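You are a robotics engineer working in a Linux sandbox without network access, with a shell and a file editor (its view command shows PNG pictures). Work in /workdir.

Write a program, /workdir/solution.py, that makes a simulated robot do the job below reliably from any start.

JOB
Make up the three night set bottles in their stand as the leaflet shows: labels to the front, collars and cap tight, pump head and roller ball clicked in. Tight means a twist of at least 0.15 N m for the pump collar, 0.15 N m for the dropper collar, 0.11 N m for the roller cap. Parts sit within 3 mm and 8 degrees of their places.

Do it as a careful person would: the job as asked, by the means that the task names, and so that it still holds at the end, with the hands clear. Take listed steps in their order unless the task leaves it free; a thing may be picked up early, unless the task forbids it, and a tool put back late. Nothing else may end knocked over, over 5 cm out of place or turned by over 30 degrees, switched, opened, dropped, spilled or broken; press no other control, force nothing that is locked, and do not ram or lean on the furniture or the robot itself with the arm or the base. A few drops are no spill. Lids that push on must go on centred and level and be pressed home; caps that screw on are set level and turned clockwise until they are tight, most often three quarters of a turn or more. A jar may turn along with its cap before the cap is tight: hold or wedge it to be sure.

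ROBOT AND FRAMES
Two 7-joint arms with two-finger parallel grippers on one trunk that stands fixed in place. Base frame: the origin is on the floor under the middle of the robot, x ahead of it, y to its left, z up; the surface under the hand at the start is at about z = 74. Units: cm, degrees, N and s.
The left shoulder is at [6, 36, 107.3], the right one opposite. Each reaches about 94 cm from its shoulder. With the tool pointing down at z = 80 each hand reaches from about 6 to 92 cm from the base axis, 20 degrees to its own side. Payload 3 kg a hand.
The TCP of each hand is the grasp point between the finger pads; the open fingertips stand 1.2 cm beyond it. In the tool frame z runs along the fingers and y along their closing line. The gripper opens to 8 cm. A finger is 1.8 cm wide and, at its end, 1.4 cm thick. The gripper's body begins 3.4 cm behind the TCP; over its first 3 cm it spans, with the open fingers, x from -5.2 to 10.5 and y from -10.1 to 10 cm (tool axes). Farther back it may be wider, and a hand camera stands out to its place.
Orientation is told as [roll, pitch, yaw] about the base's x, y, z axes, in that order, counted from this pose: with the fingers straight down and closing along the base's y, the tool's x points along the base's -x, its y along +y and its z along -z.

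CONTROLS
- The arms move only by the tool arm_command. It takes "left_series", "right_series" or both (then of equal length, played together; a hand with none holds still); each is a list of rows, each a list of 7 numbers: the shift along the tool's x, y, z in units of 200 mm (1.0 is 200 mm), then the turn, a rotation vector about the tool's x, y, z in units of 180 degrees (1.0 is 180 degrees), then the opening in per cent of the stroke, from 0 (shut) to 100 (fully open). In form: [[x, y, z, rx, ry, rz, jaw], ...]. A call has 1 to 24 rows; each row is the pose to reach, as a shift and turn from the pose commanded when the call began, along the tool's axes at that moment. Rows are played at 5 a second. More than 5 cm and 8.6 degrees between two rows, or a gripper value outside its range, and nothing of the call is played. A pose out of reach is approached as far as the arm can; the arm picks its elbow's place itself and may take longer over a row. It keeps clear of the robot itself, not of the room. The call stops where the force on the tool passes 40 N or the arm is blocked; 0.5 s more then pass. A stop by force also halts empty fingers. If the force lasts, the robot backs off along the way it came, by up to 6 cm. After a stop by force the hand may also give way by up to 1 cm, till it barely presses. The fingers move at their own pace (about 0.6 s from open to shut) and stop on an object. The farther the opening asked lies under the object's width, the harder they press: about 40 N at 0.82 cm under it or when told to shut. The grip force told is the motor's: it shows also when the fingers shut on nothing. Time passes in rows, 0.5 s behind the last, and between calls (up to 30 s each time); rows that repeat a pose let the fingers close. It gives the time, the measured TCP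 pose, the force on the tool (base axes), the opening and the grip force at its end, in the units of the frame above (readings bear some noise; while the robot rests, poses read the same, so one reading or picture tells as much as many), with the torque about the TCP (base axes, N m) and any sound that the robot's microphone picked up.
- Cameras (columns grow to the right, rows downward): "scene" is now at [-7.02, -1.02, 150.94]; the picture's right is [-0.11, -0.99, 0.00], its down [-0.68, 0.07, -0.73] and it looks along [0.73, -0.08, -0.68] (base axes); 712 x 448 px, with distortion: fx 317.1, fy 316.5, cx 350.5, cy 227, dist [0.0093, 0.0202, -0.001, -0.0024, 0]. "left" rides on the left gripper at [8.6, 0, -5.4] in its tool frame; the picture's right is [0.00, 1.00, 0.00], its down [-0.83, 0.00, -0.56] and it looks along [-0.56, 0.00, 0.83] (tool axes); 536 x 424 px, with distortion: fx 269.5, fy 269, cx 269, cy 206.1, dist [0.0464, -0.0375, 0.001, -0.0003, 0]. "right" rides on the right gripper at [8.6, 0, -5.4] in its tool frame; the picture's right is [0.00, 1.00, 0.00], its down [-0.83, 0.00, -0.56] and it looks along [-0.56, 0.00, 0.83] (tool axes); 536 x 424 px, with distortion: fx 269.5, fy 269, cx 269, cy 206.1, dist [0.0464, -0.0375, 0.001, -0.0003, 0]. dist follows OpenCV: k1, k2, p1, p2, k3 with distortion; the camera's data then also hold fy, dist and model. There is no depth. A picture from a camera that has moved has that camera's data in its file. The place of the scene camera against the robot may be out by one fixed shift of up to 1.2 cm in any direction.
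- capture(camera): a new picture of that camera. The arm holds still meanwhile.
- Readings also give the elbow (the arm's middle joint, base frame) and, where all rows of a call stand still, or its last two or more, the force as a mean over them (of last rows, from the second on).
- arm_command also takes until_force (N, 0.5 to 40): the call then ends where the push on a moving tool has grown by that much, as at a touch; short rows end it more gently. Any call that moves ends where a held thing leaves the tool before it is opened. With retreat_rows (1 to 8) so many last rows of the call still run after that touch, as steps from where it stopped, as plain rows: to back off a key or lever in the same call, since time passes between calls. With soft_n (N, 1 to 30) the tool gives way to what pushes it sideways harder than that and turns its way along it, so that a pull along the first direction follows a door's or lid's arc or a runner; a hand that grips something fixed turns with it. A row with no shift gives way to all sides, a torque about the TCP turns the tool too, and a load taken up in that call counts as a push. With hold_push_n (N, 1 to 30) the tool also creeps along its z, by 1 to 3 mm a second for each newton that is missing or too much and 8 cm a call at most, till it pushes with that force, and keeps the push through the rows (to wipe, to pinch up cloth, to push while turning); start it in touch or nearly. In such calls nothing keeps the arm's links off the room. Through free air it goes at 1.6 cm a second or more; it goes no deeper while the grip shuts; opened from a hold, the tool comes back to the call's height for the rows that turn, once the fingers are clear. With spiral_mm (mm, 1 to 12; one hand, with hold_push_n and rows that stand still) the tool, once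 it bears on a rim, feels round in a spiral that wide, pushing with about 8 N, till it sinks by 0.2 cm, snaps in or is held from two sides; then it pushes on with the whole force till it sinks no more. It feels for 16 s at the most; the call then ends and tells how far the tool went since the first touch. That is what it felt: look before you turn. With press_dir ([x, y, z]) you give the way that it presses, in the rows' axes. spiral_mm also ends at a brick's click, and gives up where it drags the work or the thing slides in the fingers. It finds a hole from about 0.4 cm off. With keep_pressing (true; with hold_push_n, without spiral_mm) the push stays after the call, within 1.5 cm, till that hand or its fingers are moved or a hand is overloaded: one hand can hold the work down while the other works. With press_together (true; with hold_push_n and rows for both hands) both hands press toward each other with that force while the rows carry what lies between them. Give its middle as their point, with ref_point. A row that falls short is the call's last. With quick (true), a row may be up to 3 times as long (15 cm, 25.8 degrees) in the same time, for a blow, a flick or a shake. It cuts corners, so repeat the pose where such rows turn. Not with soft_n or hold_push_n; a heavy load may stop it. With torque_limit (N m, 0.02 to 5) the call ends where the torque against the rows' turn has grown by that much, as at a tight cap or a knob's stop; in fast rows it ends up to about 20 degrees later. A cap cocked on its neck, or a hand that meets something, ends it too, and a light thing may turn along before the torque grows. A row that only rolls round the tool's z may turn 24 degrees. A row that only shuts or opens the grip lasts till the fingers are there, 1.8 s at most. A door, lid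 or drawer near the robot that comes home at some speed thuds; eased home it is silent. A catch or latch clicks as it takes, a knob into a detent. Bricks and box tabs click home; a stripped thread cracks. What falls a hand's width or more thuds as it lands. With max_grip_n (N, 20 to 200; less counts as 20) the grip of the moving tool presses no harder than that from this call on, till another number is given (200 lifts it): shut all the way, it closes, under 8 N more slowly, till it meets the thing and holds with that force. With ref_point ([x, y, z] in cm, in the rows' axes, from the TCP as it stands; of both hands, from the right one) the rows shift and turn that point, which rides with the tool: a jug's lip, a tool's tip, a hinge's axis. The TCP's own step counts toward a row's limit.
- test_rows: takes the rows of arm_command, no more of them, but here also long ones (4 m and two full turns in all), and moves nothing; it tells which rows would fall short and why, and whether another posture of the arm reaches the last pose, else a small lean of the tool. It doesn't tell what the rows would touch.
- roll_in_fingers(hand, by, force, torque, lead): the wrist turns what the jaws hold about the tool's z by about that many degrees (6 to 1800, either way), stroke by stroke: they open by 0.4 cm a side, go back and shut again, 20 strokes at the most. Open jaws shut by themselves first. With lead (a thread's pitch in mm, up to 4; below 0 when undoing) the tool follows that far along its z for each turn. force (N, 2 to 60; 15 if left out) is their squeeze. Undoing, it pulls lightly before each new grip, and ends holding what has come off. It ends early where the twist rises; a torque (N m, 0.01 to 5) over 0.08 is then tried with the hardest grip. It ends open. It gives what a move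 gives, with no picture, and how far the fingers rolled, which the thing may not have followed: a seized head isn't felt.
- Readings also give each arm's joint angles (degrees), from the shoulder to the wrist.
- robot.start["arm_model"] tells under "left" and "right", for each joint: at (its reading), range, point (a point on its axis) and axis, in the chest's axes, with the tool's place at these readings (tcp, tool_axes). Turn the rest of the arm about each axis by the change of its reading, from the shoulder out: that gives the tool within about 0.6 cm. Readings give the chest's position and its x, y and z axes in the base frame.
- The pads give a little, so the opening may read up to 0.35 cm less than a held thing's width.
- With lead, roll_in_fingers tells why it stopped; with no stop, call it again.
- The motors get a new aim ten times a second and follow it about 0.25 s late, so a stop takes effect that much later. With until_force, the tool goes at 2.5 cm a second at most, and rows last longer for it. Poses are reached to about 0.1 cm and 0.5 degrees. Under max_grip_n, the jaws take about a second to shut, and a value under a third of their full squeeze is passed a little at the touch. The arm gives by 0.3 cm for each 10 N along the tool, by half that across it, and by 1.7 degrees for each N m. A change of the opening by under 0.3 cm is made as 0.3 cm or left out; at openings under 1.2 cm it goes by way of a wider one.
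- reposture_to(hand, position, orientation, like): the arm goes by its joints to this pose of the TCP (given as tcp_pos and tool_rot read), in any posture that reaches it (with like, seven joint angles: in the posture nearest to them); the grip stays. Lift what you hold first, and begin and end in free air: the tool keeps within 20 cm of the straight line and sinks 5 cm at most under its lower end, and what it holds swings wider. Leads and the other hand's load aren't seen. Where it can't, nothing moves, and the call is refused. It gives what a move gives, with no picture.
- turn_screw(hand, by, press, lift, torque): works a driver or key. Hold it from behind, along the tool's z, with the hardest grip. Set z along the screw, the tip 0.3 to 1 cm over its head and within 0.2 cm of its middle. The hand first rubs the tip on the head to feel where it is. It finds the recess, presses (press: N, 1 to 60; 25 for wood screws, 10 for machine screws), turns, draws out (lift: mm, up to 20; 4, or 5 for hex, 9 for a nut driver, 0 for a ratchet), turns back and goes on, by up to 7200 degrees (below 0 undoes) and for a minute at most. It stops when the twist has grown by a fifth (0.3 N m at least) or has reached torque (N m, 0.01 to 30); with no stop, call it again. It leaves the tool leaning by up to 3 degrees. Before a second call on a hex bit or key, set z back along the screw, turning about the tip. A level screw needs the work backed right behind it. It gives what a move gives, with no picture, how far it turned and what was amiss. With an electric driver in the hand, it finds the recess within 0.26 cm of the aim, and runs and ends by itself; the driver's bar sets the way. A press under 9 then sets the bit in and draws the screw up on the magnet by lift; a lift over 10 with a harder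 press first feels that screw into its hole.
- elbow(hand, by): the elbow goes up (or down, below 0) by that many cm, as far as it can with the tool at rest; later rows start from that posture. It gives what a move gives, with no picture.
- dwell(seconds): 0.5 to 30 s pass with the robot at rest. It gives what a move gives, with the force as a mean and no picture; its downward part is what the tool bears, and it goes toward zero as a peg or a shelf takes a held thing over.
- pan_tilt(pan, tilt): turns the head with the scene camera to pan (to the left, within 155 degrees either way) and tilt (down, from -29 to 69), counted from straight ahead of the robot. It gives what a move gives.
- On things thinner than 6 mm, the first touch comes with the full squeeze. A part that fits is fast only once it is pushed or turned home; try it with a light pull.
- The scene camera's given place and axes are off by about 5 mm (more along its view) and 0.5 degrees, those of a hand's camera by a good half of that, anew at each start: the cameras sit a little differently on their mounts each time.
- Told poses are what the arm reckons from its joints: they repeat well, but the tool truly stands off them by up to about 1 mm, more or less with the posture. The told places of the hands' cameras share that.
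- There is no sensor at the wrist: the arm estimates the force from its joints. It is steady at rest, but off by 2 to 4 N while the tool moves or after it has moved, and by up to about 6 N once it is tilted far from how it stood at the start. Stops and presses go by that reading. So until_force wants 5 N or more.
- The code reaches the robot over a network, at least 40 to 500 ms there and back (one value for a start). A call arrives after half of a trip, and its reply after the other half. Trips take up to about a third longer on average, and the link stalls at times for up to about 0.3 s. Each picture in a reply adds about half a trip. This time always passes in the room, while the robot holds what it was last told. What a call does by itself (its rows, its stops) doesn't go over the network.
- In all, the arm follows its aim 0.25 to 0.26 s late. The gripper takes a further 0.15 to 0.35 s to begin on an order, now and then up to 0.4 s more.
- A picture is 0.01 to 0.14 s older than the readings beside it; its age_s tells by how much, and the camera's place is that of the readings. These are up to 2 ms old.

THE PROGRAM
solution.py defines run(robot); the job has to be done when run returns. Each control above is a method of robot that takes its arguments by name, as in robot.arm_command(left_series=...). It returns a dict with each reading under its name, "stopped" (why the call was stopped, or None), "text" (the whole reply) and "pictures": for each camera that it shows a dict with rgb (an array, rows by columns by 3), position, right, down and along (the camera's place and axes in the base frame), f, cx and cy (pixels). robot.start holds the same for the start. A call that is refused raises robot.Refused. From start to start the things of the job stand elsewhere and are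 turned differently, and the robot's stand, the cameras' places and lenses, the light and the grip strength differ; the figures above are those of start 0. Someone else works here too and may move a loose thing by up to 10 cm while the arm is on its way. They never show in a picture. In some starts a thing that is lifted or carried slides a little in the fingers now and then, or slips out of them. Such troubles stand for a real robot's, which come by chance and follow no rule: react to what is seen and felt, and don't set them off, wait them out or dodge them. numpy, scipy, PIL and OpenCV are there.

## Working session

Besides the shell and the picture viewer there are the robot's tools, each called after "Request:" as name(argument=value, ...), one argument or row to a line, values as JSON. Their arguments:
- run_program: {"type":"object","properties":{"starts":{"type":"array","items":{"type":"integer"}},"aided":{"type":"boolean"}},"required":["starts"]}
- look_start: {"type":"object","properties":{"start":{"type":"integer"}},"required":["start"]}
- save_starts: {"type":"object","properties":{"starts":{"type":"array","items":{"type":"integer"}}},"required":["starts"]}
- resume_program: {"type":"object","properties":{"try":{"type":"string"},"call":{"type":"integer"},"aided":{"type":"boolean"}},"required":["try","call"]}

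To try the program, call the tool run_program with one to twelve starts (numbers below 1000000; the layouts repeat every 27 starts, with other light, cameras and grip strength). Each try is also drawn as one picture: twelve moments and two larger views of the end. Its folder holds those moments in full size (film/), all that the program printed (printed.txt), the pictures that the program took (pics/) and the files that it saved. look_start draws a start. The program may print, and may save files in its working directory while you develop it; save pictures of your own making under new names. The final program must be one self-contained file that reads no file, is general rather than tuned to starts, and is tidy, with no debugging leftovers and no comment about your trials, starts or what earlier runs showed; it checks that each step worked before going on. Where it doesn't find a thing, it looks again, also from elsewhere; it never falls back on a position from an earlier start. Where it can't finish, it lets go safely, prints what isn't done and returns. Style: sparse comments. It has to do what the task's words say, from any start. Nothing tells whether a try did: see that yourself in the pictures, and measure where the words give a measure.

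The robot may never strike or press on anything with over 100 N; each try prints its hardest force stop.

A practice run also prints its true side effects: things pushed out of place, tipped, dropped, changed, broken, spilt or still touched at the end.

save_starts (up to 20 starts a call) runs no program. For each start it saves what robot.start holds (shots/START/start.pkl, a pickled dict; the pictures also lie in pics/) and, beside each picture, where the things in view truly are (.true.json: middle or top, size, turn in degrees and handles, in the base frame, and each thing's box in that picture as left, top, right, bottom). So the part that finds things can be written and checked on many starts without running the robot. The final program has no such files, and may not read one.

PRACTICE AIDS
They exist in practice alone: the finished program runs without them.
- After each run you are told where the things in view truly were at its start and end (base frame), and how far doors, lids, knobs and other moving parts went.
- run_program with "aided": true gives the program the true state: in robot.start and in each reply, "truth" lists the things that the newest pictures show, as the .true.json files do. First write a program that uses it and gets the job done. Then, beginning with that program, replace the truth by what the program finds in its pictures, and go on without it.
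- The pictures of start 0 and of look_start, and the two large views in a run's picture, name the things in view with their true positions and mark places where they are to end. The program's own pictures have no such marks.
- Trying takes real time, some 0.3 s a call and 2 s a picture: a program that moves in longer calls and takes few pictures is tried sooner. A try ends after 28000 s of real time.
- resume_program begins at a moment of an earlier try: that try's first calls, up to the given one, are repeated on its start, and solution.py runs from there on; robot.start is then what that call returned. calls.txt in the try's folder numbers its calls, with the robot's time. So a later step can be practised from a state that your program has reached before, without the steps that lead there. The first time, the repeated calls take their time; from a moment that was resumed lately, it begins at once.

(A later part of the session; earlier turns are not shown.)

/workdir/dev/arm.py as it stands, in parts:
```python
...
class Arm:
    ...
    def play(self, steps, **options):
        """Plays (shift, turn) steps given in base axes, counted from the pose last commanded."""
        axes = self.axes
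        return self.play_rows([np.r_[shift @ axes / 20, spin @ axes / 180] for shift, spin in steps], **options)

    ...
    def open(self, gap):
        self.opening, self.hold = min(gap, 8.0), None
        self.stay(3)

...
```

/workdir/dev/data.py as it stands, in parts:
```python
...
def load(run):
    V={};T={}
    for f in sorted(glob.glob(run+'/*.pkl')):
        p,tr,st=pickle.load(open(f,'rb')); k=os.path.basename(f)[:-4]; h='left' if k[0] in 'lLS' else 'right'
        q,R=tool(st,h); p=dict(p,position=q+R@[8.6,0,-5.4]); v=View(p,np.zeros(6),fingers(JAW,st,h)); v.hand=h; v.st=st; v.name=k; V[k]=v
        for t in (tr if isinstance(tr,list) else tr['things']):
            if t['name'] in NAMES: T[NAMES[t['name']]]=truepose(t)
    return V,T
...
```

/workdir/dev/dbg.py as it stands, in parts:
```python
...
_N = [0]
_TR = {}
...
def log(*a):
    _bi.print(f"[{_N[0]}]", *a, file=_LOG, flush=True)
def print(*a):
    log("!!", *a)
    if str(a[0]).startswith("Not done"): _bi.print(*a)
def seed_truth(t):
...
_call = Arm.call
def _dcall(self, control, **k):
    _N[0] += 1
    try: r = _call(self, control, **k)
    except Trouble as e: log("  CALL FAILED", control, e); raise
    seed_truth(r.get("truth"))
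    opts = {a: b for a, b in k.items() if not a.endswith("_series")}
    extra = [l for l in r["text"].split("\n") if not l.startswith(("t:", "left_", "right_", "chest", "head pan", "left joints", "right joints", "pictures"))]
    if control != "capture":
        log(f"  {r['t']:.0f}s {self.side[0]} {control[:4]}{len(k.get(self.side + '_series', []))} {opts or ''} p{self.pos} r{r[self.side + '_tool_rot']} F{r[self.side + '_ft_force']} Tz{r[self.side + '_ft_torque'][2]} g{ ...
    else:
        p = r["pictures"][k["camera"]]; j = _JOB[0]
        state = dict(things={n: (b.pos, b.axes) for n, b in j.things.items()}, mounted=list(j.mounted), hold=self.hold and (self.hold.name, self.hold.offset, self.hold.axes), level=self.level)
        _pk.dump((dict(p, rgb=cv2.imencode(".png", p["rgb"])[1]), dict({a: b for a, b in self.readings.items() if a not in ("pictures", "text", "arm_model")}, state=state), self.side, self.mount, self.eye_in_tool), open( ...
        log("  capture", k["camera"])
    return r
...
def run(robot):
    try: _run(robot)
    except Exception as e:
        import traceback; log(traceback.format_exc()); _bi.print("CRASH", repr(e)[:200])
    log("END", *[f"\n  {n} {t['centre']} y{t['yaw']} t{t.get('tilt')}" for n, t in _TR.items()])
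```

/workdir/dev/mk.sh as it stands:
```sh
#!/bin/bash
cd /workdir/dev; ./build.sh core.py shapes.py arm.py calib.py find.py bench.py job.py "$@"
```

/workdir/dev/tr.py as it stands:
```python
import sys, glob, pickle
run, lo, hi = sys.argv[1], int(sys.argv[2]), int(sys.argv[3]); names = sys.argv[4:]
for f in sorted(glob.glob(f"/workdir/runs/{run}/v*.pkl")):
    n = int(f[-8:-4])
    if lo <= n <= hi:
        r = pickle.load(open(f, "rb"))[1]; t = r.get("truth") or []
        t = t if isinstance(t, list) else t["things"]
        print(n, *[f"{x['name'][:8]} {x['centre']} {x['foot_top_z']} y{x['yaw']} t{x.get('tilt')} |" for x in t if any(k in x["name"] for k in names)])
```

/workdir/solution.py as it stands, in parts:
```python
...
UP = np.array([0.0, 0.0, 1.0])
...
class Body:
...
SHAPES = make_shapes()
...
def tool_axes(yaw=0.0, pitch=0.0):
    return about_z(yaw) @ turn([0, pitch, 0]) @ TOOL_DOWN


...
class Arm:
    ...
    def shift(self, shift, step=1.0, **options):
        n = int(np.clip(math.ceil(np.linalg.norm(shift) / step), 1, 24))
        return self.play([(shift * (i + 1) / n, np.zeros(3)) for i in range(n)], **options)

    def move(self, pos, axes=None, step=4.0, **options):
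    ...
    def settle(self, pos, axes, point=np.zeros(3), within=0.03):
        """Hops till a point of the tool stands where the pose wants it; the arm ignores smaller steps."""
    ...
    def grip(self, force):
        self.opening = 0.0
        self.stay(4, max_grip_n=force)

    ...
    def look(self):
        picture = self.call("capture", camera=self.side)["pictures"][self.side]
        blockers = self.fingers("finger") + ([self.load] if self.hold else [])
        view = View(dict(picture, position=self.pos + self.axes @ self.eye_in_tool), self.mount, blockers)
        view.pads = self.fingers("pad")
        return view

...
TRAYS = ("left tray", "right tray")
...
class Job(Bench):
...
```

```bash
cd /workdir; sed -n 44,82p runs/019_start3/log.txt | cut -c1-330; tail -22 runs/019_start3/solution.py
```

```text
[34] hover miss [-0.006  0.028  0.216]
[35]   246s l arm_9 {'until_force': 6} p[73.45 10.65 87.64] r[0.1, -0.2, 75.9] F[-0.6, -1.0, 2.3] Tz-0.01 g3.13/31.9 stops so far: 1, the hardest at 56 N
[36]   251s l arm_19 {'until_force': 6} p[73.51 10.63 86.24] r[0.1, -0.2, 75.9] F[-0.5, -0.4, 2.8] Tz0.01 g3.13/31.8 stops so far: 1, the hardest at 56 N stopped in row 19 (left hand): the force on the tool changed by as much as was asked; the commanded pose now lies on the row's line, as far along as the tool got
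[36] DOWN pump collar left 0.03
[37]   capture left
[37] TRUE pump collar [73.5, 10.5, 85.4] [84.4, 86.3] -14.0 0 {}
[38]   256s l arm_24 {'hold_push_n': 10, 'torque_limit': 0.4} p[73.47 10.52 86.21] r[0.4, -0.1, -164.3] F[-3.0, 1.4, 9.7] Tz-0.03 g3.13/32.0 stops so far: 1, the hardest at 56 N
[39]   capture left
[39] TRUE pump collar [73.6, 10.5, 85.3] [84.4, 86.3] 105.0 0 {}
[39] TRUE pump stem [73.6, 10.6, 83.1] [77.9, 88.3] -102.0 0 {}
[39] TRUE lotion bottle [73.5, 10.6, 79.8] [74.8, 84.9] -95.0 1 {}
[40]   258s l arm_3  p[73.55 10.49 86.2 ] r[0.3, -0.2, -164.4] F[-0.9, -0.1, -0.3] Tz0.07 g4.24/0.1 stops so far: 1, the hardest at 56 N
[41]   263s l arm_21  p[73.47 10.57 85.69] r[0.5, -0.1, -44.4] F[-2.8, 1.7, 4.1] Tz-0.21 g4.24/0.1 stops so far: 1, the hardest at 56 N
[42]   268s l arm_21  p[73.58 10.5  86.19] r[0.0, 0.1, 75.8] F[-2.4, 0.8, 0.7] Tz0.01 g4.24/0.1 stops so far: 1, the hardest at 56 N
[43]   269s l arm_4 {'max_grip_n': 40} p[73.58 10.5  86.19] r[0.0, 0.1, 75.7] F[-2.5, 0.5, 0.5] Tz0.01 g3.13/32.2 stops so far: 1, the hardest at 56 N
[44]   275s l arm_24 {'hold_push_n': 20, 'torque_limit': 0.4} p[73.67 10.5  85.97] r[0.2, 0.6, -164.0] F[-6.4, 3.4, 20.7] Tz0.23 g3.16/31.7 stops so far: 1, the hardest at 56 N
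[45]   capture left
[45] TRUE pump collar [73.6, 10.5, 85.3] [84.4, 86.3] -133.0 1 {}
[45] TRUE pump stem [73.7, 10.6, 83.1] [77.8, 88.3] -121.0 1 {}
[45] TRUE lotion bottle [73.5, 10.5, 79.8] [74.8, 84.9] -95.0 1 {}
[46]   278s l arm_3  p[73.76 10.51 86.03] r[0.2, 0.6, -164.0] F[-3.2, -0.7, -1.2] Tz0.04 g4.24/0.0 stops so far: 1, the hardest at 56 N
[47]   282s l arm_21  p[73.54 10.54 84.88] r[-0.1, 1.3, -44.2] F[-1.2, 0.1, 2.8] Tz-0.15 g4.24/0.1 stops so far: 1, the hardest at 56 N
[48]   287s l arm_21  p[73.74 10.54 85.96] r[-0.1, 0.3, 75.3] F[-0.7, -0.8, 0.4] Tz0.0 g4.24/0.1 stops so far: 1, the hardest at 56 N
[49]   289s l arm_4 {'max_grip_n': 40} p[73.73 10.52 85.96] r[-0.1, 0.3, 75.4] F[-0.5, -1.7, 0.2] Tz-0.06 g3.16/32.2 stops so far: 1, the hardest at 56 N
[50]   292s l arm_24 {'hold_push_n': 28, 'torque_limit': 0.4} p[73.92 10.41 85.49] r[-0.5, 0.0, 20.8] F[-4.0, -1.3, 3.7] Tz-0.11 g3.1/30.5 stops so far: 1, the hardest at 56 N stopped in row 6 (left hand): the torque grew by the amount asked; the commanded pose is now the measured one
[51]   capture left
[51] TRUE pump collar [73.9, 10.4, 85.3] [84.2, 86.3] -146.0 3 {}
[51] TRUE pump stem [73.9, 10.4, 83.0] [77.7, 88.2] -50.0 2 {}
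[51] TRUE lotion bottle [73.6, 10.5, 79.9] [74.8, 85.0] -94.0 3 {}
[52]   293s l arm_3  p[73.92 10.44 85.38] r[-0.5, -0.1, 20.8] F[-1.2, -0.3, 0.3] Tz-0.04 g4.21/0.0 stops so far: 1, the hardest at 56 N
[53]   296s l arm_10  p[73.95 10.42 85.37] r[0.0, 0.1, 75.8] F[-1.3, -0.3, 1.1] Tz0.15 g4.21/0.0 stops so far: 1, the hardest at 56 N
[54]   298s l arm_4 {'max_grip_n': 40} p[73.92 10.41 85.38] r[0.3, 0.1, 75.8] F[-3.7, -0.6, 2.0] Tz-0.02 g3.13/32.2 stops so far: 1, the hardest at 56 N
[55]   299s l arm_3  p[73.96 10.42 85.37] r[-0.2, -0.1, 75.8] F[-1.7, -1.0, 1.8] Tz-0.06 g4.02/0.1 stops so far: 1, the hardest at 56 N
[56]   300s l arm_4  p[73.9  10.42 89.38] r[-0.2, -0.1, 75.8] F[0.8, 0.1, -1.0] Tz-0.09 g4.02/0.1 stops so far: 1, the hardest at 56 N
[57]   capture left
[57] TRUE pump collar [73.4, 10.6, 85.2] [84.3, 86.1] -145.0 0 {}
        return held

    def roll(a, name, by, torque, n=3):
        for i in range(n):
            r = a.call("roll_in_fingers", hand=a.side, by=by, force=15, torque=torque, lead=3); a.opening = a.gap; a.look(); T(name)
            if "stopped:" in r["text"]: break

    a = L; sy = stand[a].yaw + 90; mouth = stand[a].world((-6.4, 0, 10.82)); a.opening = 0
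    a.shift([0, 0, .5]); a.settle(np.array([73.47, 10.55, 87.5]), a.axes); a.grip(40)
    done = lambda: _TR["pump stem"]["foot_top_z"][0] < 77.3
    A = tool_axes(sy); P = np.array([73.41, 10.56, 87.5]); a.settle(P, A); a.grip(80)
    a.play([(np.array([-.3, .08, -2.5]) * (i + 1) / 24, np.array([0, .6, 0]) * (i + 1) / 24) for i in range(24)]); a.look(); T("pump stem", "lotion bottle")
    a.stay(5); a.look(); T("pump stem")
    if not done():
        a.shift([-.3, .08, -2.6], 1.3); a.look(); T("pump stem", "lotion bottle")
    leave(a, "pump stem", 1.2)
    if not done():
        held = insert(a, "pump collar", mouth + UP * 3.5, 1.75, 3.2, 0, sy + 80, mouth[2] - .4, force=40)
        for f in (10, 20, 28):
            a.play([(np.zeros(3), UP * -10 * (i + 1)) for i in range(24)], hold_push_n=f, torque_limit=.4); a.look(); T("pump collar", "pump stem", "lotion bottle")
            a.open(4.2); a.move(a.pos, tool_axes(sy + 80)); a.grip(40)
        leave(a, "pump collar", 3.2)
```

```bash
cd /workdir; grep -n "TURNED\|arm_24" runs/032_start3/log.txt | cut -c1-260; echo; tail -22 runs/043_start3/solution.py;  cut -c1-250 runs/043_start3/log.txt | sed -n 1,200p | grep -i "stopped\|RESULT\|TRUE" | head -30; tail -20 runs/046_start3/solution.py; grep -n "STROKE\|arm_2[0-9]\|TRUE" runs/046_start3/log.txt | cut -c1-220 | tail -30
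```

```text
9:[6]   307s l arm_24 {'torque_limit': 0.3} p[73.46 10.6  85.51] r[-0.2, 0.0, 68.5] F[-2.2, -1.0, -0.3] Tz0.11 g3.1/31.9 stops so far: 1, the hardest at 56 N stopped in row 3 (left hand): the torque grew by the amount asked; the commanded pose is now the measu
10:[6] TURNED 6.699650932909066 None [0.13, -0.02, 0.11]
15:[8]   313s l arm_24 {'torque_limit': 0.45} p[73.44 10.58 85.39] r[-0.5, 0.1, -27.1] F[-1.2, 0.3, -1.4] Tz0.04 g3.1/31.8 stops so far: 1, the hardest at 56 N
16:[8] TURNED 95.59912731366407 None [-0.02, -0.06, 0.04]
21:[10]   319s l arm_24 {'torque_limit': 0.6} p[73.43 10.62 85.33] r[-0.4, 0.2, -123.2] F[-4.6, -1.8, 1.0] Tz-0.01 g3.1/32.4 stops so far: 1, the hardest at 56 N
22:[10] TURNED 96.09947640308566 None [0.4, -0.02, -0.01]
33:[18]   338s l arm_24 {'torque_limit': 0.8} p[73.42 10.62 85.33] r[0.6, -0.4, -20.7] F[-1.3, -0.1, 0.9] Tz-0.03 g3.13/31.7 stops so far: 1, the hardest at 56 N
34:[18] TURNED 95.69633469400051 None [-0.14, 0.04, -0.03]
39:[20]   343s l arm_24 {'torque_limit': 1.0} p[73.45 10.63 85.26] r[0.5, -0.5, -117.0] F[-0.7, -2.3, 1.5] Tz0.01 g3.13/31.7 stops so far: 1, the hardest at 56 N
40:[20] TURNED 96.29982553078945 None [0.16, 0.21, 0.01]
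49:[26]   361s l arm_24 {'torque_limit': 1.0} p[73.47 10.64 85.21] r[0.1, -0.1, -20.8] F[-2.1, -1.8, 1.4] Tz0.05 g3.1/32.1 stops so far: 1, the hardest at 56 N
50:[26] TURNED 95.99947640149024 None [0.35, -0.14, 0.05]
55:[28]   366s l arm_24 {'torque_limit': 1.3} p[73.48 10.61 85.1 ] r[0.2, -0.4, -116.5] F[-0.6, -0.1, 0.4] Tz0.27 g3.1/32.1 stops so far: 1, the hardest at 56 N
56:[28] TURNED 95.6987782752835 None [-0.08, -0.01, 0.27]
66:[35]   384s l arm_24 {'torque_limit': 1.3} p[73.5  10.64 85.04] r[-0.2, 0.4, -21.2] F[1.9, -0.4, 1.1] Tz0.3 g3.05/31.5 stops so far: 1, the hardest at 56 N
67:[35] TURNED 95.89790559958116 None [0.17, -0.07, 0.3]
72:[37]   389s l arm_24 {'torque_limit': 1.3} p[73.42 10.6  84.97] r[0.1, 0.3, -117.3] F[-0.3, -2.3, 2.7] Tz-0.09 g3.05/31.5 stops so far: 1, the hardest at 56 N
73:[37] TURNED 96.1019198546451 None [0.3, -0.01, -0.09]

    C = np.array([73.42, 10.57, 86.2]); D = np.array([-.17, .05, -1]); Y = 75
    a.opening = 0
    def TT():
        a.look(); log("TRUE", *[f"{n[:8]} {_TR[n]['centre']} {_TR[n]['foot_top_z']} y{_TR[n]['yaw']} t{_TR[n]['tilt']} |" for n in ("pump collar", "pump stem", "lotion bottle")])
    def regrip():
        a.open(4.4); a.move(C + UP * .3, tool_axes(Y), 1); a.settle(C, tool_axes(Y), within=.06); a.grip(60)
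    def check(tag):
        a.move([*C[:2], a.pos[2] + .6], tool_axes(a.yaw), .3); a.look()
        up = _TR["lotion bottle"]["foot_top_z"][0] > 74.95
        log("RESULT", tag, "ENGAGED" if up else "free", _TR["pump stem"]["foot_top_z"], _TR["pump collar"]["foot_top_z"])
        a.shift([0, 0, -.6], .3)
        return up
    import re
    A = tool_axes(-4); P = np.array([73.44, 10.57, 87.5])
    a.open(4.4); a.shift([0, 0, 3]); a.move(P + UP * 2.5, A); a.open(1.5); a.move(P + UP * .5, A, 1)
    for step in (1, 1.5, 2, 2, 2.5, 2.5, 3, 3, 3.5, 4, 4.5):
        a.move(P + UP * 1.7, A); a.settle(P + UP * 1.5, A, within=.05)
        rows = [(-UP * min(step * k, 1.5) + D * max(step * k - 1.5, 0), np.zeros(3)) for k in range(1, int(12 / step))]
        r = a.play(rows)
        a.move(P + UP * 1, A); TT()
        if _TR["pump collar"]["centre"][2] < 85.29 or any(f"at {n} N" in r["text"] for n in range(90, 300)): break
    a.shift([0, 0, 5]); TT()
[8]   262s l arm_11  p[73.57 10.64 87.5 ] r[0.3, -1.3, -3.9] F[-1.4, 0.7, 6.2] Tz0.05 g1.46/0.5 stops so far: 2, the hardest at 56 N stopped in row 6 (left hand): the force on the tool passed its limit at 54 N (the readings are from after the stop); 
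[10] TRUE pump col [73.4, 10.6, 85.4] [84.4, 86.4] y-37.0 t2 | pump ste [73.5, 10.6, 83.1] [77.9, 88.4] y-70.0 t2 | lotion b [73.4, 10.6, 79.8] [74.8, 84.8] y-94.0 t0 |
[13]   266s l arm_7  p[73.71 10.57 87.49] r[-0.2, -1.6, -3.8] F[-2.6, 0.3, 5.5] Tz-0.04 g1.46/0.1 stops so far: 3, the hardest at 56 N stopped in row 5 (left hand): the force on the tool passed its limit at 49 N (the readings are from after the stop)
[15] TRUE pump col [73.4, 10.6, 85.4] [84.4, 86.4] y-38.0 t2 | pump ste [73.5, 10.6, 83.1] [77.9, 88.4] y-71.0 t2 | lotion b [73.4, 10.6, 79.8] [74.8, 84.8] y-94.0 t0 |
[18]   270s l arm_5  p[73.45 10.57 87.51] r[0.0, 0.4, -4.3] F[-1.1, -0.1, 3.2] Tz0.01 g1.46/0.0 stops so far: 4, the hardest at 56 N stopped in row 3 (left hand): the force on the tool passed its limit at 40 N (the readings are from after the stop); 
[20] TRUE pump col [73.4, 10.6, 85.4] [84.4, 86.3] y-38.0 t1 | pump ste [73.5, 10.6, 83.1] [77.9, 88.3] y-71.0 t1 | lotion b [73.4, 10.6, 79.8] [74.8, 84.8] y-94.0 t0 |
[23]   274s l arm_5  p[73.54 10.59 87.5 ] r[0.0, -1.4, -4.3] F[-0.6, -1.5, 4.9] Tz-0.13 g1.49/0.4 stops so far: 5, the hardest at 64 N stopped in row 4 (left hand): the force on the tool passed its limit at 64 N (the readings are from after the stop)
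[25] TRUE pump col [73.4, 10.6, 85.4] [84.4, 86.3] y-38.0 t2 | pump ste [73.5, 10.6, 83.1] [77.9, 88.4] y-72.0 t2 | lotion b [73.4, 10.6, 79.8] [74.8, 84.8] y-94.0 t0 |
[28]   277s l arm_3  p[73.4  10.58 87.5 ] r[-0.2, -0.1, -4.0] F[-0.2, -0.1, 5.9] Tz-0.04 g1.46/0.1 stops so far: 6, the hardest at 64 N stopped in row 3 (left hand): the force on the tool passed its limit at 42 N (the readings are from after the stop
[30] TRUE pump col [73.4, 10.6, 85.4] [84.4, 86.3] y-38.0 t1 | pump ste [73.5, 10.6, 83.1] [77.9, 88.3] y-72.0 t1 | lotion b [73.4, 10.6, 79.8] [74.8, 84.8] y-94.0 t0 |
[33]   281s l arm_3  p[73.36 10.58 87.48] r[0.3, 0.1, -4.0] F[0.8, -0.3, 1.8] Tz0.05 g1.46/0.0 stops so far: 7, the hardest at 64 N stopped in row 3 (left hand): the force on the tool passed its limit at 43 N (the readings are from after the stop); t
[35] TRUE pump col [73.4, 10.6, 85.4] [84.4, 86.3] y-38.0 t1 | pump ste [73.5, 10.6, 83.1] [77.9, 88.3] y-72.0 t1 | lotion b [73.4, 10.6, 79.8] [74.8, 84.8] y-94.0 t0 |
[39]   285s l arm_3  p[73.51 10.58 87.48] r[-0.2, -0.8, -4.1] F[-1.4, -0.1, 6.8] Tz0.05 g1.46/0.4 stops so far: 8, the hardest at 64 N stopped in row 3 (left hand): the force on the tool passed its limit at 61 N (the readings are from after the stop)
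[41] TRUE pump col [73.4, 10.6, 85.4] [84.4, 86.3] y-39.0 t1 | pump ste [73.5, 10.6, 83.1] [77.9, 88.3] y-72.0 t1 | lotion b [73.4, 10.6, 79.8] [74.8, 84.8] y-94.0 t0 |
[45]   292s l arm_3  p[73.51 10.56 87.48] r[0.1, -0.9, -4.1] F[-2.6, -0.4, 4.1] Tz-0.02 g1.49/0.6 stops so far: 9, the hardest at 64 N stopped in row 3 (left hand): the force on the tool passed its limit at 64 N (the readings are from after the stop)
[47] TRUE pump col [73.4, 10.6, 85.4] [84.4, 86.3] y-38.0 t1 | pump ste [73.5, 10.6, 83.1] [77.9, 88.3] y-72.0 t1 | lotion b [73.4, 10.6, 79.8] [74.8, 84.8] y-94.0 t0 |
[50]   295s l arm_2  p[73.52 10.6  87.49] r[-0.2, -1.0, -4.1] F[0.4, 0.8, 5.3] Tz-0.09 g1.46/0.0 stops so far: 10, the hardest at 66 N stopped in row 2 (left hand): the force on the tool passed its limit at 66 N (the readings are from after the stop)
[52] TRUE pump col [73.4, 10.6, 85.4] [84.4, 86.3] y-38.0 t2 | pump ste [73.5, 10.6, 83.1] [77.9, 88.4] y-72.0 t2 | lotion b [73.4, 10.6, 79.8] [74.8, 84.8] y-94.0 t0 |
[56]   300s l arm_2  p[73.42 10.55 87.48] r[0.1, -0.6, -4.1] F[-2.8, 0.6, 4.9] Tz-0.06 g1.46/0.0 stops so far: 11, the hardest at 71 N stopped in row 2 (left hand): the force on the tool passed its limit at 71 N (the readings are from after the stop)
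[58] TRUE pump col [73.4, 10.6, 85.4] [84.4, 86.3] y-38.0 t2 | pump ste [73.5, 10.6, 83.1] [77.9, 88.4] y-72.0 t2 | lotion b [73.4, 10.6, 79.8] [74.8, 84.8] y-94.0 t0 |
[61]   303s l arm_1  p[73.43 10.53 87.47] r[0.1, -0.5, -4.1] F[0.4, -0.4, 3.2] Tz0.2 g1.46/0.0 stops so far: 12, the hardest at 71 N stopped in row 1 (left hand): the force on the tool passed its limit at 67 N (the readings are from after the stop); 
[63] TRUE pump col [73.4, 10.6, 85.4] [84.4, 86.3] y-38.0 t1 | pump ste [73.5, 10.6, 83.1] [77.9, 88.3] y-72.0 t1 | lotion b [73.4, 10.6, 79.8] [74.8, 84.8] y-94.0 t0 |
[65] TRUE pump col [73.4, 10.6, 85.4] [84.4, 86.3] y-38.0 t1 | pump ste [73.5, 10.6, 83.1] [77.9, 88.3] y-72.0 t1 | lotion b [73.4, 10.6, 79.8] [74.8, 84.8] y-94.0 t0 |
    for kind, h, dx in (("both", 6, .1), ("both", 4, .1), ("collar", 3.6, .05), ("both", 6, .16)) * 14:
        if kind == "both":
            t = _TR["pump stem"]; g = np.array([73.48, 10.56, t["foot_top_z"][1] - .7]); a.opening = 2.4; z = 87.65
        else:
            t = _TR["pump collar"]; g = np.r_[t["centre"][:2], t["centre"][2] + .85]; a.opening = 4.4; z = 86.23
        w = a.opening
        a.move(g, A, 2.5); a.grip(40)
        P = X + [dx, 0, z + h]
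        a.move(P + UP * .3, A, 2.5); a.settle(P, A, within=.05)
        a.open(w); TT(); log("DROP", kind, h, dx, caught(), _TR["pump collar"]["centre"], _TR["pump collar"]["tilt"], _TR["pump stem"]["tilt"], a.pos)
        if _TR["pump collar"]["centre"][2] > 85.6 or caught():
            t = _TR["pump collar"]; c = caught()
            if t["centre"][2] < 84: break
            a.opening = 4.4; g = np.r_[t["centre"][:2], t["centre"][2] + .85]
            a.move(g, A, 2.5); a.grip(40)
            if c: a.play([(UP * .024 * k, UP * 16 * k) for k in range(1, 6)]); a.shift([0, 0, .2])
            else: a.move(X + UP * (a.pos[2] + .3), A); a.shift([0, 0, -2], .1, until_force=6)
            a.open(4.4); a.move(X + UP * 89, A); TT()
            if caught(): log("STILL"); break
    a.shift([0, 0, 5]); TT()
4:[3] TRUE pump col [73.4, 10.5, 85.4] [84.4, 86.3] y-23.0 t1 | pump ste [73.5, 10.6, 83.1] [77.9, 88.4] y-55.0 t1 | lotion b [73.4, 10.6, 79.8] [74.8, 84.8] y-95.0 t0 |
13:[11] TRUE pump col [73.4, 10.6, 85.4] [84.4, 86.4] y-24.0 t2 | pump ste [73.5, 10.6, 83.1] [77.9, 88.4] y-55.0 t2 | lotion b [73.4, 10.5, 79.8] [74.8, 84.8] y-95.0 t0 |
21:[17] TRUE pump col [73.4, 10.5, 85.4] [84.4, 86.4] y-19.0 t2 | pump ste [73.5, 10.6, 83.1] [77.9, 88.4] y-50.0 t2 | lotion b [73.4, 10.6, 79.8] [74.8, 84.8] y-95.0 t0 |
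29:[23] TRUE pump col [73.4, 10.5, 85.4] [84.4, 86.4] y-18.0 t2 | pump ste [73.5, 10.6, 83.1] [77.9, 88.4] y-50.0 t2 | lotion b [73.4, 10.6, 79.8] [74.8, 84.8] y-95.0 t0 |
37:[29] TRUE pump col [73.4, 10.5, 85.4] [84.4, 86.4] y-13.0 t2 | pump ste [73.5, 10.6, 83.1] [77.9, 88.4] y-49.0 t2 | lotion b [73.4, 10.6, 79.8] [74.8, 84.8] y-94.0 t0 |
47:[37] TRUE pump col [73.4, 10.6, 85.4] [84.4, 86.4] y-12.0 t2 | pump ste [73.5, 10.6, 83.1] [77.9, 88.4] y-48.0 t2 | lotion b [73.4, 10.6, 79.8] [74.8, 84.8] y-94.0 t0 |
56:[44] TRUE pump col [73.4, 10.6, 85.2] [84.3, 86.1] y-12.0 t0 | pump ste [73.5, 10.6, 83.0] [77.7, 88.2] y-50.0 t1 | lotion b [73.4, 10.6, 79.8] [74.8, 84.8] y-95.0 t0 |
65:[51] TRUE pump col [73.4, 10.6, 85.4] [84.4, 86.4] y67.0 t2 | pump ste [73.5, 10.6, 83.1] [77.9, 88.4] y-28.0 t2 | lotion b [73.4, 10.6, 79.8] [74.8, 84.8] y-94.0 t0 |
72:[57] TRUE pump col [73.4, 10.6, 85.4] [84.4, 86.3] y67.0 t2 | pump ste [73.5, 10.6, 83.1] [77.9, 88.4] y-28.0 t2 | lotion b [73.4, 10.6, 79.8] [74.8, 84.8] y-94.0 t0 |
80:[63] TRUE pump col [73.4, 10.6, 85.4] [84.4, 86.3] y66.0 t1 | pump ste [73.5, 10.6, 83.1] [77.9, 88.4] y-27.0 t1 | lotion b [73.4, 10.6, 79.8] [74.8, 84.8] y-94.0 t0 |
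88:[69] TRUE pump col [73.4, 10.6, 85.4] [84.4, 86.4] y66.0 t2 | pump ste [73.5, 10.6, 83.1] [77.9, 88.4] y-27.0 t2 | lotion b [73.4, 10.6, 79.8] [74.8, 84.8] y-94.0 t0 |
96:[75] TRUE pump col [73.5, 10.6, 85.4] [84.4, 86.5] y60.0 t5 | pump ste [73.5, 10.6, 83.1] [77.9, 88.4] y-19.0 t4 | lotion b [73.4, 10.5, 79.8] [74.8, 84.8] y-94.0 t0 |
105:[82] TRUE pump col [73.4, 10.5, 86.4] [85.1, 87.7] y61.0 t11 | pump ste [73.5, 10.6, 83.1] [77.9, 88.3] y-20.0 t0 | lotion b [73.4, 10.5, 79.8] [74.8, 84.8] y-94.0 t0 |
110:[86]   351s l arm_20 {'until_force': 6} p[73.5  10.57 87.19] r[-0.5, -0.1, -4.3] F[-2.0, -1.4, 3.5] Tz-0.08 g3.13/31.9 stops so far: 1, the hardest at 56 N stopped in row 9 (left hand): the force on the tool changed 
114:[89] TRUE pump col [73.4, 10.5, 86.5] [85.1, 87.8] y60.0 t12 | pump ste [73.5, 10.6, 83.1] [77.9, 88.4] y-17.0 t2 | lotion b [73.4, 10.6, 79.8] [74.8, 84.8] y-94.0 t0 |
122:[96] TRUE pump col [74.2, 22.4, 75.9] [73.7, 78.2] y13.0 t90 | pump ste [74.7, 18.1, 77.4] [74.3, 80.5] y3.0 t109 | lotion b [74.3, 15.3, 78.4] [74.9, 81.8] y86.0 t109 |
126:[98] TRUE pump col [74.2, 22.4, 75.9] [73.7, 78.2] y13.0 t90 | pump ste [74.7, 18.1, 77.4] [74.3, 80.5] y3.0 t109 | lotion b [74.3, 15.3, 78.4] [74.9, 81.8] y86.0 t109 |
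```

```bash
cd /workdir; awk -F'[][]' '$2>=203 && $2<=222' runs/052_start3/log.txt | cut -c1-200; python3 dev/tr.py 052_start3 200 222 "pump collar" "pump stem" lotion stand; sed -n 208,216p runs/052_start3/calls.txt; python3 - <<'EOF'
import pickle
s = pickle.load(open('/workdir/shots/3/start.pkl','rb'))
print(s.keys()); print(s['arm_model']['left'].keys())
EOF
ls runs/052_start3 | head -3; du -sh runs/* | sort -h | tail -4; df -h /workdir | tail -1
```

```text
[203]   334s l arm_19 {'until_force': 6} p[73.41 10.7  87.2 ] r[0.3, 0.0, -5.0] F[-1.9, 0.8, 3.0] Tz-0.04 g3.13/31.9 stopped in row 5 (left hand): the force on the tool changed by as much as was asked
[204]   capture left
[204] -- check_load pump collar False [73.43 10.71 85.77] e[0.13 0.01 0.07] tilt 0.3/0 fit[0.48]
[205]   335s l arm_1  p[73.38 10.73 87.68] r[-0.2, 0.0, -5.0] F[0.0, -1.8, -0.1] Tz-0.09 g3.13/32.3
[206]   336s l arm_2  p[73.38 10.89 87.49] r[-0.2, 0.0, -5.0] F[0.5, -2.2, 0.3] Tz-0.09 g3.13/32.2
[207]   337s l arm_2  p[73.39 10.75 87.4 ] r[-0.2, 0.0, -5.0] F[-0.7, -1.8, 0.7] Tz-0.14 g3.13/31.9
[208]   338s l arm_2  p[73.35 10.79 87.48] r[-0.2, 0.0, -5.0] F[-0.1, -1.1, 1.4] Tz-0.02 g3.13/32.2
[209]   339s l arm_2  p[73.49 10.82 87.41] r[-0.2, 0.0, -5.0] F[-1.4, -0.2, 2.5] Tz-0.19 g3.13/31.7
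[210]   340s l arm_2  p[73.37 10.81 87.47] r[-0.2, 0.0, -5.0] F[-1.3, 0.8, -0.3] Tz-0.06 g3.13/32.2
[211]   344s l arm_20 {'until_force': 6} p[73.37 10.78 86.12] r[-0.2, 0.0, -5.0] F[-2.6, -0.8, 2.8] Tz-0.08 g3.13/32.1 stopped in row 17 (left hand): the force on the tool changed by as much as was as
[211] -- lower pump collar left 0.11 [0.03 0.05 0.11]
[212]   345s l arm_3  p[73.37 10.87 86.1 ] r[-0.2, 0.0, -5.0] F[-1.3, -1.2, 2.3] Tz0.02 g4.13/0.1
[213]   346s l arm_3  p[73.34 10.89 89.09] r[-0.2, 0.0, -5.0] F[-2.3, -1.8, -1.1] Tz-0.07 g4.13/0.1
[213] == start_thread
[214]   347s l arm_1  p[73.43 10.76 90.33] r[0.3, 0.0, -5.0] F[-1.8, -1.5, 2.8] Tz0.03 g2.43/0.1
[215]   348s l arm_2  p[73.4  10.73 88.06] r[-0.2, 0.0, -5.5] F[-2.9, 1.1, 3.2] Tz0.03 g2.43/0.0
[216]   349s l arm_2  p[73.47 10.74 87.73] r[-0.2, -0.1, -5.5] F[-1.8, 0.2, 3.8] Tz-0.09 g2.43/0.1
[217]   351s l arm_4 {'max_grip_n': 40} p[73.47 10.74 87.75] r[-0.2, -0.1, -5.5] F[-2.1, 0.2, 4.0] Tz-0.07 g1.05/32.1
[218]   352s l arm_4  p[73.48 10.85 88.96] r[-0.2, 0.0, -5.0] F[0.1, -0.9, 1.8] Tz-0.02 g1.05/32.2
[219]   capture left
[219] -- bottle_rose False true [74.8, 84.8] fit[0.46, 0.24]
[220]   354s l arm_3  p[73.53 10.47 91.11] r[0.3, 0.1, -5.0] F[-0.5, -1.2, 0.3] Tz-0.12 g1.05/32.0
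[221]   355s l arm_2  p[73.58 10.61 90.88] r[0.3, 0.1, -4.9] F[-2.7, -0.8, 0.0] Tz0.0 g1.05/32.4
[222]   356s l arm_3  p[73.58 10.62 90.88] r[0.3, 0.1, -4.9] F[-2.6, -0.8, -0.1] Tz0.0 g2.35/0.1
204 bottle s [72.7, 4.3, 75.4] [74.0, 76.8] y-95.0 t0 | lotion b [73.3, 10.6, 79.8] [74.8, 84.8] y-5.0 t0 | pump ste [73.3, 10.7, 83.0] [77.8, 88.3] y-99.0 t2 | pump col [73.3, 10.7, 86.6] [85.7, 87.5] y-95.0 t0 |
219 bottle s [72.7, 4.3, 75.4] [74.0, 76.8] y-95.0 t0 | lotion b [73.3, 10.7, 79.8] [74.8, 84.8] y-5.0 t0 | pump ste [73.4, 10.9, 84.3] [79.1, 89.6] y-72.0 t2 | pump col [73.4, 10.8, 86.6] [85.6, 87.6] y-104.0 t2 |
208 337.8 s arm_command
209 338.7 s arm_command
210 339.7 s arm_command
211 343.6 s arm_command
212 345.0 s arm_command
213 346.1 s arm_command
214 347.4 s arm_command
215 348.3 s arm_command
216 349.3 s arm_command
dict_keys(['stopped', 'text', 't', 'left_tcp_pos', 'left_tool_rot', 'left_ft_force', 'left_ft_torque', 'left_finger_gap', 'left_grasp_force', 'left_joint angles', 'left_elbow', 'right_tcp_pos', 'right_tool_rot', 'right_ft_force', 'right_ft_torque', 'right_finger_gap', 'right_grasp_force', 'right_joint angles', 'right_elbow', 'chest position', 'chest axes', 'head pan, tilt', 'pictures', 'arm_model'])
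dict_keys(['at', 'range', 'point', 'axis', 'slides', 'tcp', 'tool_axes'])
calls.txt
film
film.png
33M	runs/007_start16
44M	runs/028_start3
78M	runs/052_start3
578M	runs/052_start34
/dev/vda        252G  3.1G   79G   4% /
```

```bash
cd /workdir/dev; python3 - <<'EOF'
import re
s = open('dbg.py').read()
s = s.replace('''def _dcall(self, control, **k):
    _N[0] += 1
''', '''class Abort(BaseException): pass
LIMIT = [2200]; _T0 = []; MAX_TROUBLES = [6]
def _dcall(self, control, **k):
    _N[0] += 1
    if not _T0: _T0.append(self.readings["t"])
    if self.readings["t"] - _T0[0] > LIMIT[0] or MAX_TROUBLES[0] < 0: raise Abort()
''')
s = s.replace('''    log("!!", *a)
''', '''    log("!!", *a); MAX_TROUBLES[0] -= 1
''')
s = s.replace('''    try: _run(robot)
''', '''    try: _run(robot)
    except Abort: log("ABORTED"); _bi.print("ABORTED")
''')
open('dbg.py','w').write(s)
EOF
cat > mkres.py <<'EOF'
"""mkres.py RUN CALL X.py : solution.py that resumes with the job's state as of the last capture before CALL and runs X.py's experiment(job)"""
import sys, glob, pickle, subprocess, numpy as np
run, call, x = sys.argv[1], int(sys.argv[2]), sys.argv[3]
caps = [f for f in sorted(glob.glob(f"/workdir/runs/{run}/v*.pkl")) if int(f[-8:-4]) <= call]
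arms = {}
for f in caps[::-1]:
    p, r, side, mount, eye = pickle.load(open(f, "rb"))
    if f == caps[-1]: state = r["state"]
    if side not in arms and f != caps[0]: arms[side] = (list(map(float, mount)), list(map(float, eye)), float(r["state"]["level"]))
    if len(arms) == 2: break
start = pickle.load(open(f"/workdir/shots/{int(run.split('start')[1]) % 27}/start.pkl", "rb"))
tol = lambda v: np.asarray(v).tolist()
model = {s: {k: tol(v) for k, v in m.items()} for s, m in start["arm_model"].items() if s in ("left", "right")}
things = {n: (tol(p), tol(a)) for n, (p, a) in state["things"].items()}
hold = state["hold"] and (state["hold"][0], tol(state["hold"][1]), tol(state["hold"][2]))
open("/workdir/dev/res.py", "w").write(f'''
_ARMS = {arms!r}
_MODEL = {model!r}
_THINGS = {things!r}
def _run(robot):
    class P:
        start = dict(robot.start, arm_model=_MODEL, pictures={{s: dict(position=np.zeros(3)) for s in ("left", "right")}})
        def __getattr__(self, k): return getattr(robot, k)
    job = Job(P())
    for a in job.arms:
        m, e, a.level = _ARMS[a.side]; a.mount, a.eye_in_tool = np.array(m), np.array(e)
        a.opening = 0.0 if a.readings[a.side + "_grasp_force"] > 5 else a.gap
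    job.things = {{n: Body(SHAPES[n.split()[-1] if n in TRAYS else n], p, x) for n, (p, x) in _THINGS.items()}}
    job.mounted = {state["mounted"]!r}
    job.scores = {{n: 0.4 for n in job.things}}
    job.old_hold = {hold!r}
    experiment(job)
def TT(a, *names):
    a.look(); log("TRUE", *[f"{{n[:8]}} {{_TR[n]['centre']}} {{_TR[n]['foot_top_z']}} y{{_TR[n]['yaw']}} t{{_TR[n]['tilt']}} |" for n in names or ("pump collar", "pump stem", "lotion bottle")])
''')
subprocess.run(["/workdir/dev/mk.sh", "dbg.py", "res.py", x])
print(state["mounted"], hold and hold[0])
EOF
cat > x1.py <<'EOF'
def experiment(job):
    LIMIT[0] = 300
    a = job.arms[0]
    A = tool_axes(60); P = np.array([73.42, 10.75, 87.5])
    a.move(P + UP * 2.5, A); a.open(1.6); a.move(P + UP * .5, A, 1)
    a.settle(P + UP * .2, A, within=.05)
    a.shift(UP * -.6, .1, until_force=5); a.grip(200); TT(a)
    try:
        r = a.call("turn_screw", hand="left", by=360, press=60, lift=0, torque=0.5); log(r["text"])
    except Trouble as e: log("refused", e)
    TT(a)
EOF
python3 mkres.py 052_start3 213 x1.py; cd ..; rm -f runs/052_start34/v0[5-9]*.pkl runs/052_start34/v[1-2]*.pkl runs/052_start34/v3[3-9]*.pkl; ls runs/052_start34/pics | wc -l; du -sh runs/052_start34/*/
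```

```text
['lotion bottle', 'serum bottle', 'eye gel bottle', 'pump stem'] pump collar
1910
2.5M	runs/052_start34/film/
287M	runs/052_start34/pics/
```

Request:
resume_program(
  try="052_start3",
  call=213,
  aided=true,
)

```text
start 3: the program ran to its end; ended at 419 s after 9 calls; force stops 0; side effects: lotion engine is still touched; picture: runs/053_start3/film.png
truly, at the start (base frame, cm): bottle stand middle [72.9, 4.2, 75.4], turned -94.0 degrees; lotion bottle middle [76.0, 34.5, 79.4], turned -76.0 degrees; serum bottle middle [77.2, -14.7, 78.4], turned -104.0 degrees; eye gel bottle middle [76.0, 24.0, 78.0], turned -102.0 degrees; pump stem middle [76.5, 41.0, 79.8], turned -90.0 degrees; dropper pipette middle [79.5, -31.5, 79.2], turned -84.0 degrees; pump collar middle [69.0, 37.0, 75.3], turned -90.0 degrees; pump head middle [69.2, 27.8, 75.3], turned -20.0 degrees; dropper collar middle [70.6, -18.9, 75.3], turned -84.0 degrees; roller ball middle [72.6, -32.3, 75.7], turned -84.0 degrees; roller cap middle [75.2, -24.5, 76.0], turned -84.0 degrees; left serum tray middle [73.0, 31.5, 78.2], turned -90.0 degrees; right serum tray middle [75.0, -22.5, 77.3], turned -84.0 degrees
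truly, at the end (base frame, cm): bottle stand middle [72.7, 4.3, 75.4], turned -95.0 degrees; lotion bottle middle [73.3, 10.7, 79.8], turned -5.0 degrees; serum bottle middle [72.7, 4.3, 78.8], turned -96.0 degrees; eye gel bottle middle [72.2, -1.7, 78.4], turned -94.0 degrees; pump stem middle [73.3, 10.8, 83.1], turned -141.0 degrees; dropper pipette middle [79.5, -31.5, 79.2], turned -84.0 degrees; pump collar middle [73.3, 10.7, 85.4], turned 170.0 degrees; pump head middle [69.2, 27.8, 75.3], turned -20.0 degrees; dropper collar middle [70.6, -18.9, 75.3], turned -84.0 degrees; roller ball middle [72.6, -32.3, 75.7], turned -84.0 degrees; roller cap middle [75.2, -24.5, 76.0], turned -84.0 degrees; left serum tray middle [73.0, 31.5, 78.2], turned -90.0 degrees; night set leaflet middle [105.0, 15.0, 87.3], turned -88.0 degrees; right serum tray middle [75.0, -22.5, 77.3], turned -84.0 degrees
```

```bash
cd /workdir; rm -rf runs/052_start34/pics/*; cut -c1-420 runs/053_start3/log.txt | head -50
```

```text
[1]   349s l arm_12  p[73.46 10.71 90.04] r[0.0, -0.1, 59.8] F[-1.4, 0.7, 1.4] Tz-0.22 g4.13/0.0
[2]   351s l arm_3  p[73.44 10.71 90.03] r[0.0, -0.1, 59.9] F[-0.8, -0.6, 0.9] Tz0.04 g1.62/0.1
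[3]   352s l arm_3  p[73.4  10.78 87.96] r[0.1, -0.1, 59.9] F[-1.0, -0.6, 3.6] Tz0.07 g1.62/0.1
[4]   353s l arm_2  p[73.45 10.72 87.73] r[0.0, -0.1, 59.9] F[-0.2, -2.1, 2.9] Tz0.16 g1.62/0.5
[5]   354s l arm_6 {'until_force': 5} p[73.43 10.69 87.65] r[0.1, -0.1, 59.9] F[-1.3, -1.9, 1.0] Tz-0.06 g1.62/0.1 stopped in row 5 (left hand): the force on the tool changed by as much as was asked; the commanded pose now lies on the row's line, as far along as the tool got
[6]   356s l arm_4 {'max_grip_n': 200} p[73.44 10.69 87.66] r[0.1, -0.1, 59.9] F[-1.3, -1.7, 1.2] Tz-0.06 g1.08/31.6
[7]   capture left
[7] TRUE pump col [73.4, 10.7, 85.4] [84.4, 86.4] y-111.0 t2 | pump ste [73.3, 10.8, 83.1] [77.9, 88.4] y-71.0 t2 | lotion b [73.3, 10.7, 79.8] [74.8, 84.8] y-5.0 t0 |
[8]   419s l turn0 {'hand': 'left', 'by': 360, 'press': 60, 'lift': 0, 'torque': 0.5} p[73.28 10.79 87.62] r[0.5, -0.2, -14.4] F[-0.5, -0.7, 2.3] Tz0.05 g1.08/32.4 turned: 0.0 stopped: the bit has found no recess
[8] t: 419.1
left_tcp_pos: [73.28, 10.79, 87.62]
left_tool_rot: [0.5, -0.2, -14.4]
left_ft_force: [-0.5, -0.7, 2.3]
left_mean force: [-1.06, -0.22, 4.15]
left_ft_torque: [-0.03, 0.06, 0.05]
left_finger_gap: 1.08
left_grasp_force: 32.4
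left_joint angles: [15.4, 42.8, 6.6, 84.7, -6.3, 52.7, 9.7]
left_elbow: [32.2, 27.8, 124.89]
right_tcp_pos: [46.0, -46.01, 102.11]
right_tool_rot: [-0.1, 0.0, -0.1]
right_ft_force: [-2.8, 0.4, -0.8]
right_mean force: [-1.66, 0.33, -1.06]
right_ft_torque: [-0.05, -0.42, 0.11]
right_finger_gap: 4.21
right_grasp_force: 0.1
right_joint angles: [22.5, -24.3, -35.8, 147.1, -17.4, 54.3, -0.3]
right_elbow: [1.51, -43.1, 138.9]
chest position: [-0.01, -0.01, 107.31]
chest axes: [[1.0, 0.0, 0.0], [0.0, 1.0, 0.0002], [0.0, -0.0002, 1.0]]
head pan, tilt: [6.0, 41.1]
turned: 0.0
stopped: the bit has found no recess
[9]   capture left
[9] TRUE pump col [73.3, 10.7, 85.4] [84.4, 86.3] y170.0 t2 | pump ste [73.3, 10.8, 83.1] [77.9, 88.4] y-141.0 t2 | lotion b [73.3, 10.7, 79.8] [74.8, 84.8] y-5.0 t0 |
[9] END 
  stand [72.7, 4.3, 75.4] y-95.0 t0 
  lotion bottle [73.3, 10.7, 79.8] y-5.0 t0 
  serum bottle [72.7, 4.3, 78.8] y-96.0 t0 
  eye gel bottle [72.2, -1.7, 78.4] y-94.0 t0 
  pump stem [73.3, 10.8, 83.1] y-141.0 t2 
  pipette [79.5, -31.5, 79.2] y-84.0 t0 
  pump collar [73.3, 10.7, 85.4] y170.0 t2 
  pump head [69.2, 27.8, 75.3] y-20.0 t0 
  dropper collar [70.6, -18.9, 75.3] y-84.0 t0 
  roller ball [72.6, -32.3, 75.7] y-84.0 t0 
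  roller cap [75.2, -24.5, 76.0] y-84.0 t0 
  left tray [73.0, 31.5, 78.2] y-90.0 t0 
  night set leaflet [105.0, 15.0, 87.3] y-88.0 t0 
  right tray [75.0, -22.5, 77.3] y-84.0 t0
```

```bash
cd /workdir/dev; cat > x1.py <<'EOF'
def experiment(job):
    LIMIT[0] = 400
    a = job.arms[0]; D = np.array([-.17, .05, -1])
    A = tool_axes(60); P = np.array([73.40, 10.75, 87.5])
    a.move(P + UP * 2.5, A); a.open(1.6)
    for extra in (1.0, 1.5, 2.0, 2.5, 3.0, 3.0, 3.0):
        a.move(P + UP * .6, A, 1)
        a.settle(P + UP * .4, A, within=.05)
        a.shift(UP * -.8, .1, until_force=5); a.grip(200)
        a.play([(D * 1.9 * min(k / 6, 1), -UP * 8 * k) for k in range(1, 10)])
        r = a.play([(D * extra, -UP * 22 * k) for k in range(1, 5)], quick=True)
        log("PLUNGE", extra, r["stopped"])
        if a.force[2] > 6: a.shift(-D * (a.force[2] - 3) / 16, .5)
        a.open(1.6); a.shift(UP * .5); TT(a)
        if _TR["pump collar"]["centre"][2] < 85.29: break
EOF
python3 mkres.py 052_start3 213 x1.py
```

```text
['lotion bottle', 'serum bottle', 'eye gel bottle', 'pump stem'] pump collar
```

Request:
resume_program(
  try="052_start3",
  call=213,
  aided=true,
)

```text
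start 3: the program ran to its end; ended at 454 s after 70 calls; force stops 7, the hardest at 56 N; side effects: none; picture: runs/054_start3/film.png
truly, at the start (base frame, cm): bottle stand middle [72.9, 4.2, 75.4], turned -94.0 degrees; lotion bottle middle [76.0, 34.5, 79.4], turned -76.0 degrees; serum bottle middle [77.2, -14.7, 78.4], turned -104.0 degrees; eye gel bottle middle [76.0, 24.0, 78.0], turned -102.0 degrees; pump stem middle [76.5, 41.0, 79.8], turned -90.0 degrees; dropper pipette middle [79.5, -31.5, 79.2], turned -84.0 degrees; pump collar middle [69.0, 37.0, 75.3], turned -90.0 degrees; pump head middle [69.2, 27.8, 75.3], turned -20.0 degrees; dropper collar middle [70.6, -18.9, 75.3], turned -84.0 degrees; roller ball middle [72.6, -32.3, 75.7], turned -84.0 degrees; roller cap middle [75.2, -24.5, 76.0], turned -84.0 degrees; left serum tray middle [73.0, 31.5, 78.2], turned -90.0 degrees; right serum tray middle [75.0, -22.5, 77.3], turned -84.0 degrees
truly, at the end (base frame, cm): bottle stand middle [72.7, 4.3, 75.4], turned -95.0 degrees; lotion bottle middle [73.3, 10.7, 79.8], turned -5.0 degrees; serum bottle middle [72.7, 4.3, 78.8], turned -96.0 degrees; eye gel bottle middle [72.2, -1.7, 78.4], turned -94.0 degrees; pump stem middle [73.3, 10.8, 83.1], turned 80.0 degrees; dropper pipette middle [79.5, -31.5, 79.2], turned -84.0 degrees; pump collar middle [73.3, 10.7, 85.4], turned 86.0 degrees; pump head middle [69.2, 27.8, 75.3], turned -20.0 degrees; dropper collar middle [70.6, -18.9, 75.3], turned -84.0 degrees; roller ball middle [72.6, -32.3, 75.7], turned -84.0 degrees; roller cap middle [75.2, -24.5, 76.0], turned -84.0 degrees; left serum tray middle [73.0, 31.5, 78.2], turned -90.0 degrees; night set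 leaflet middle [105.0, 15.0, 87.3], turned -88.0 degrees; right serum tray middle [75.0, -22.5, 77.3], turned -84.0 degrees
```

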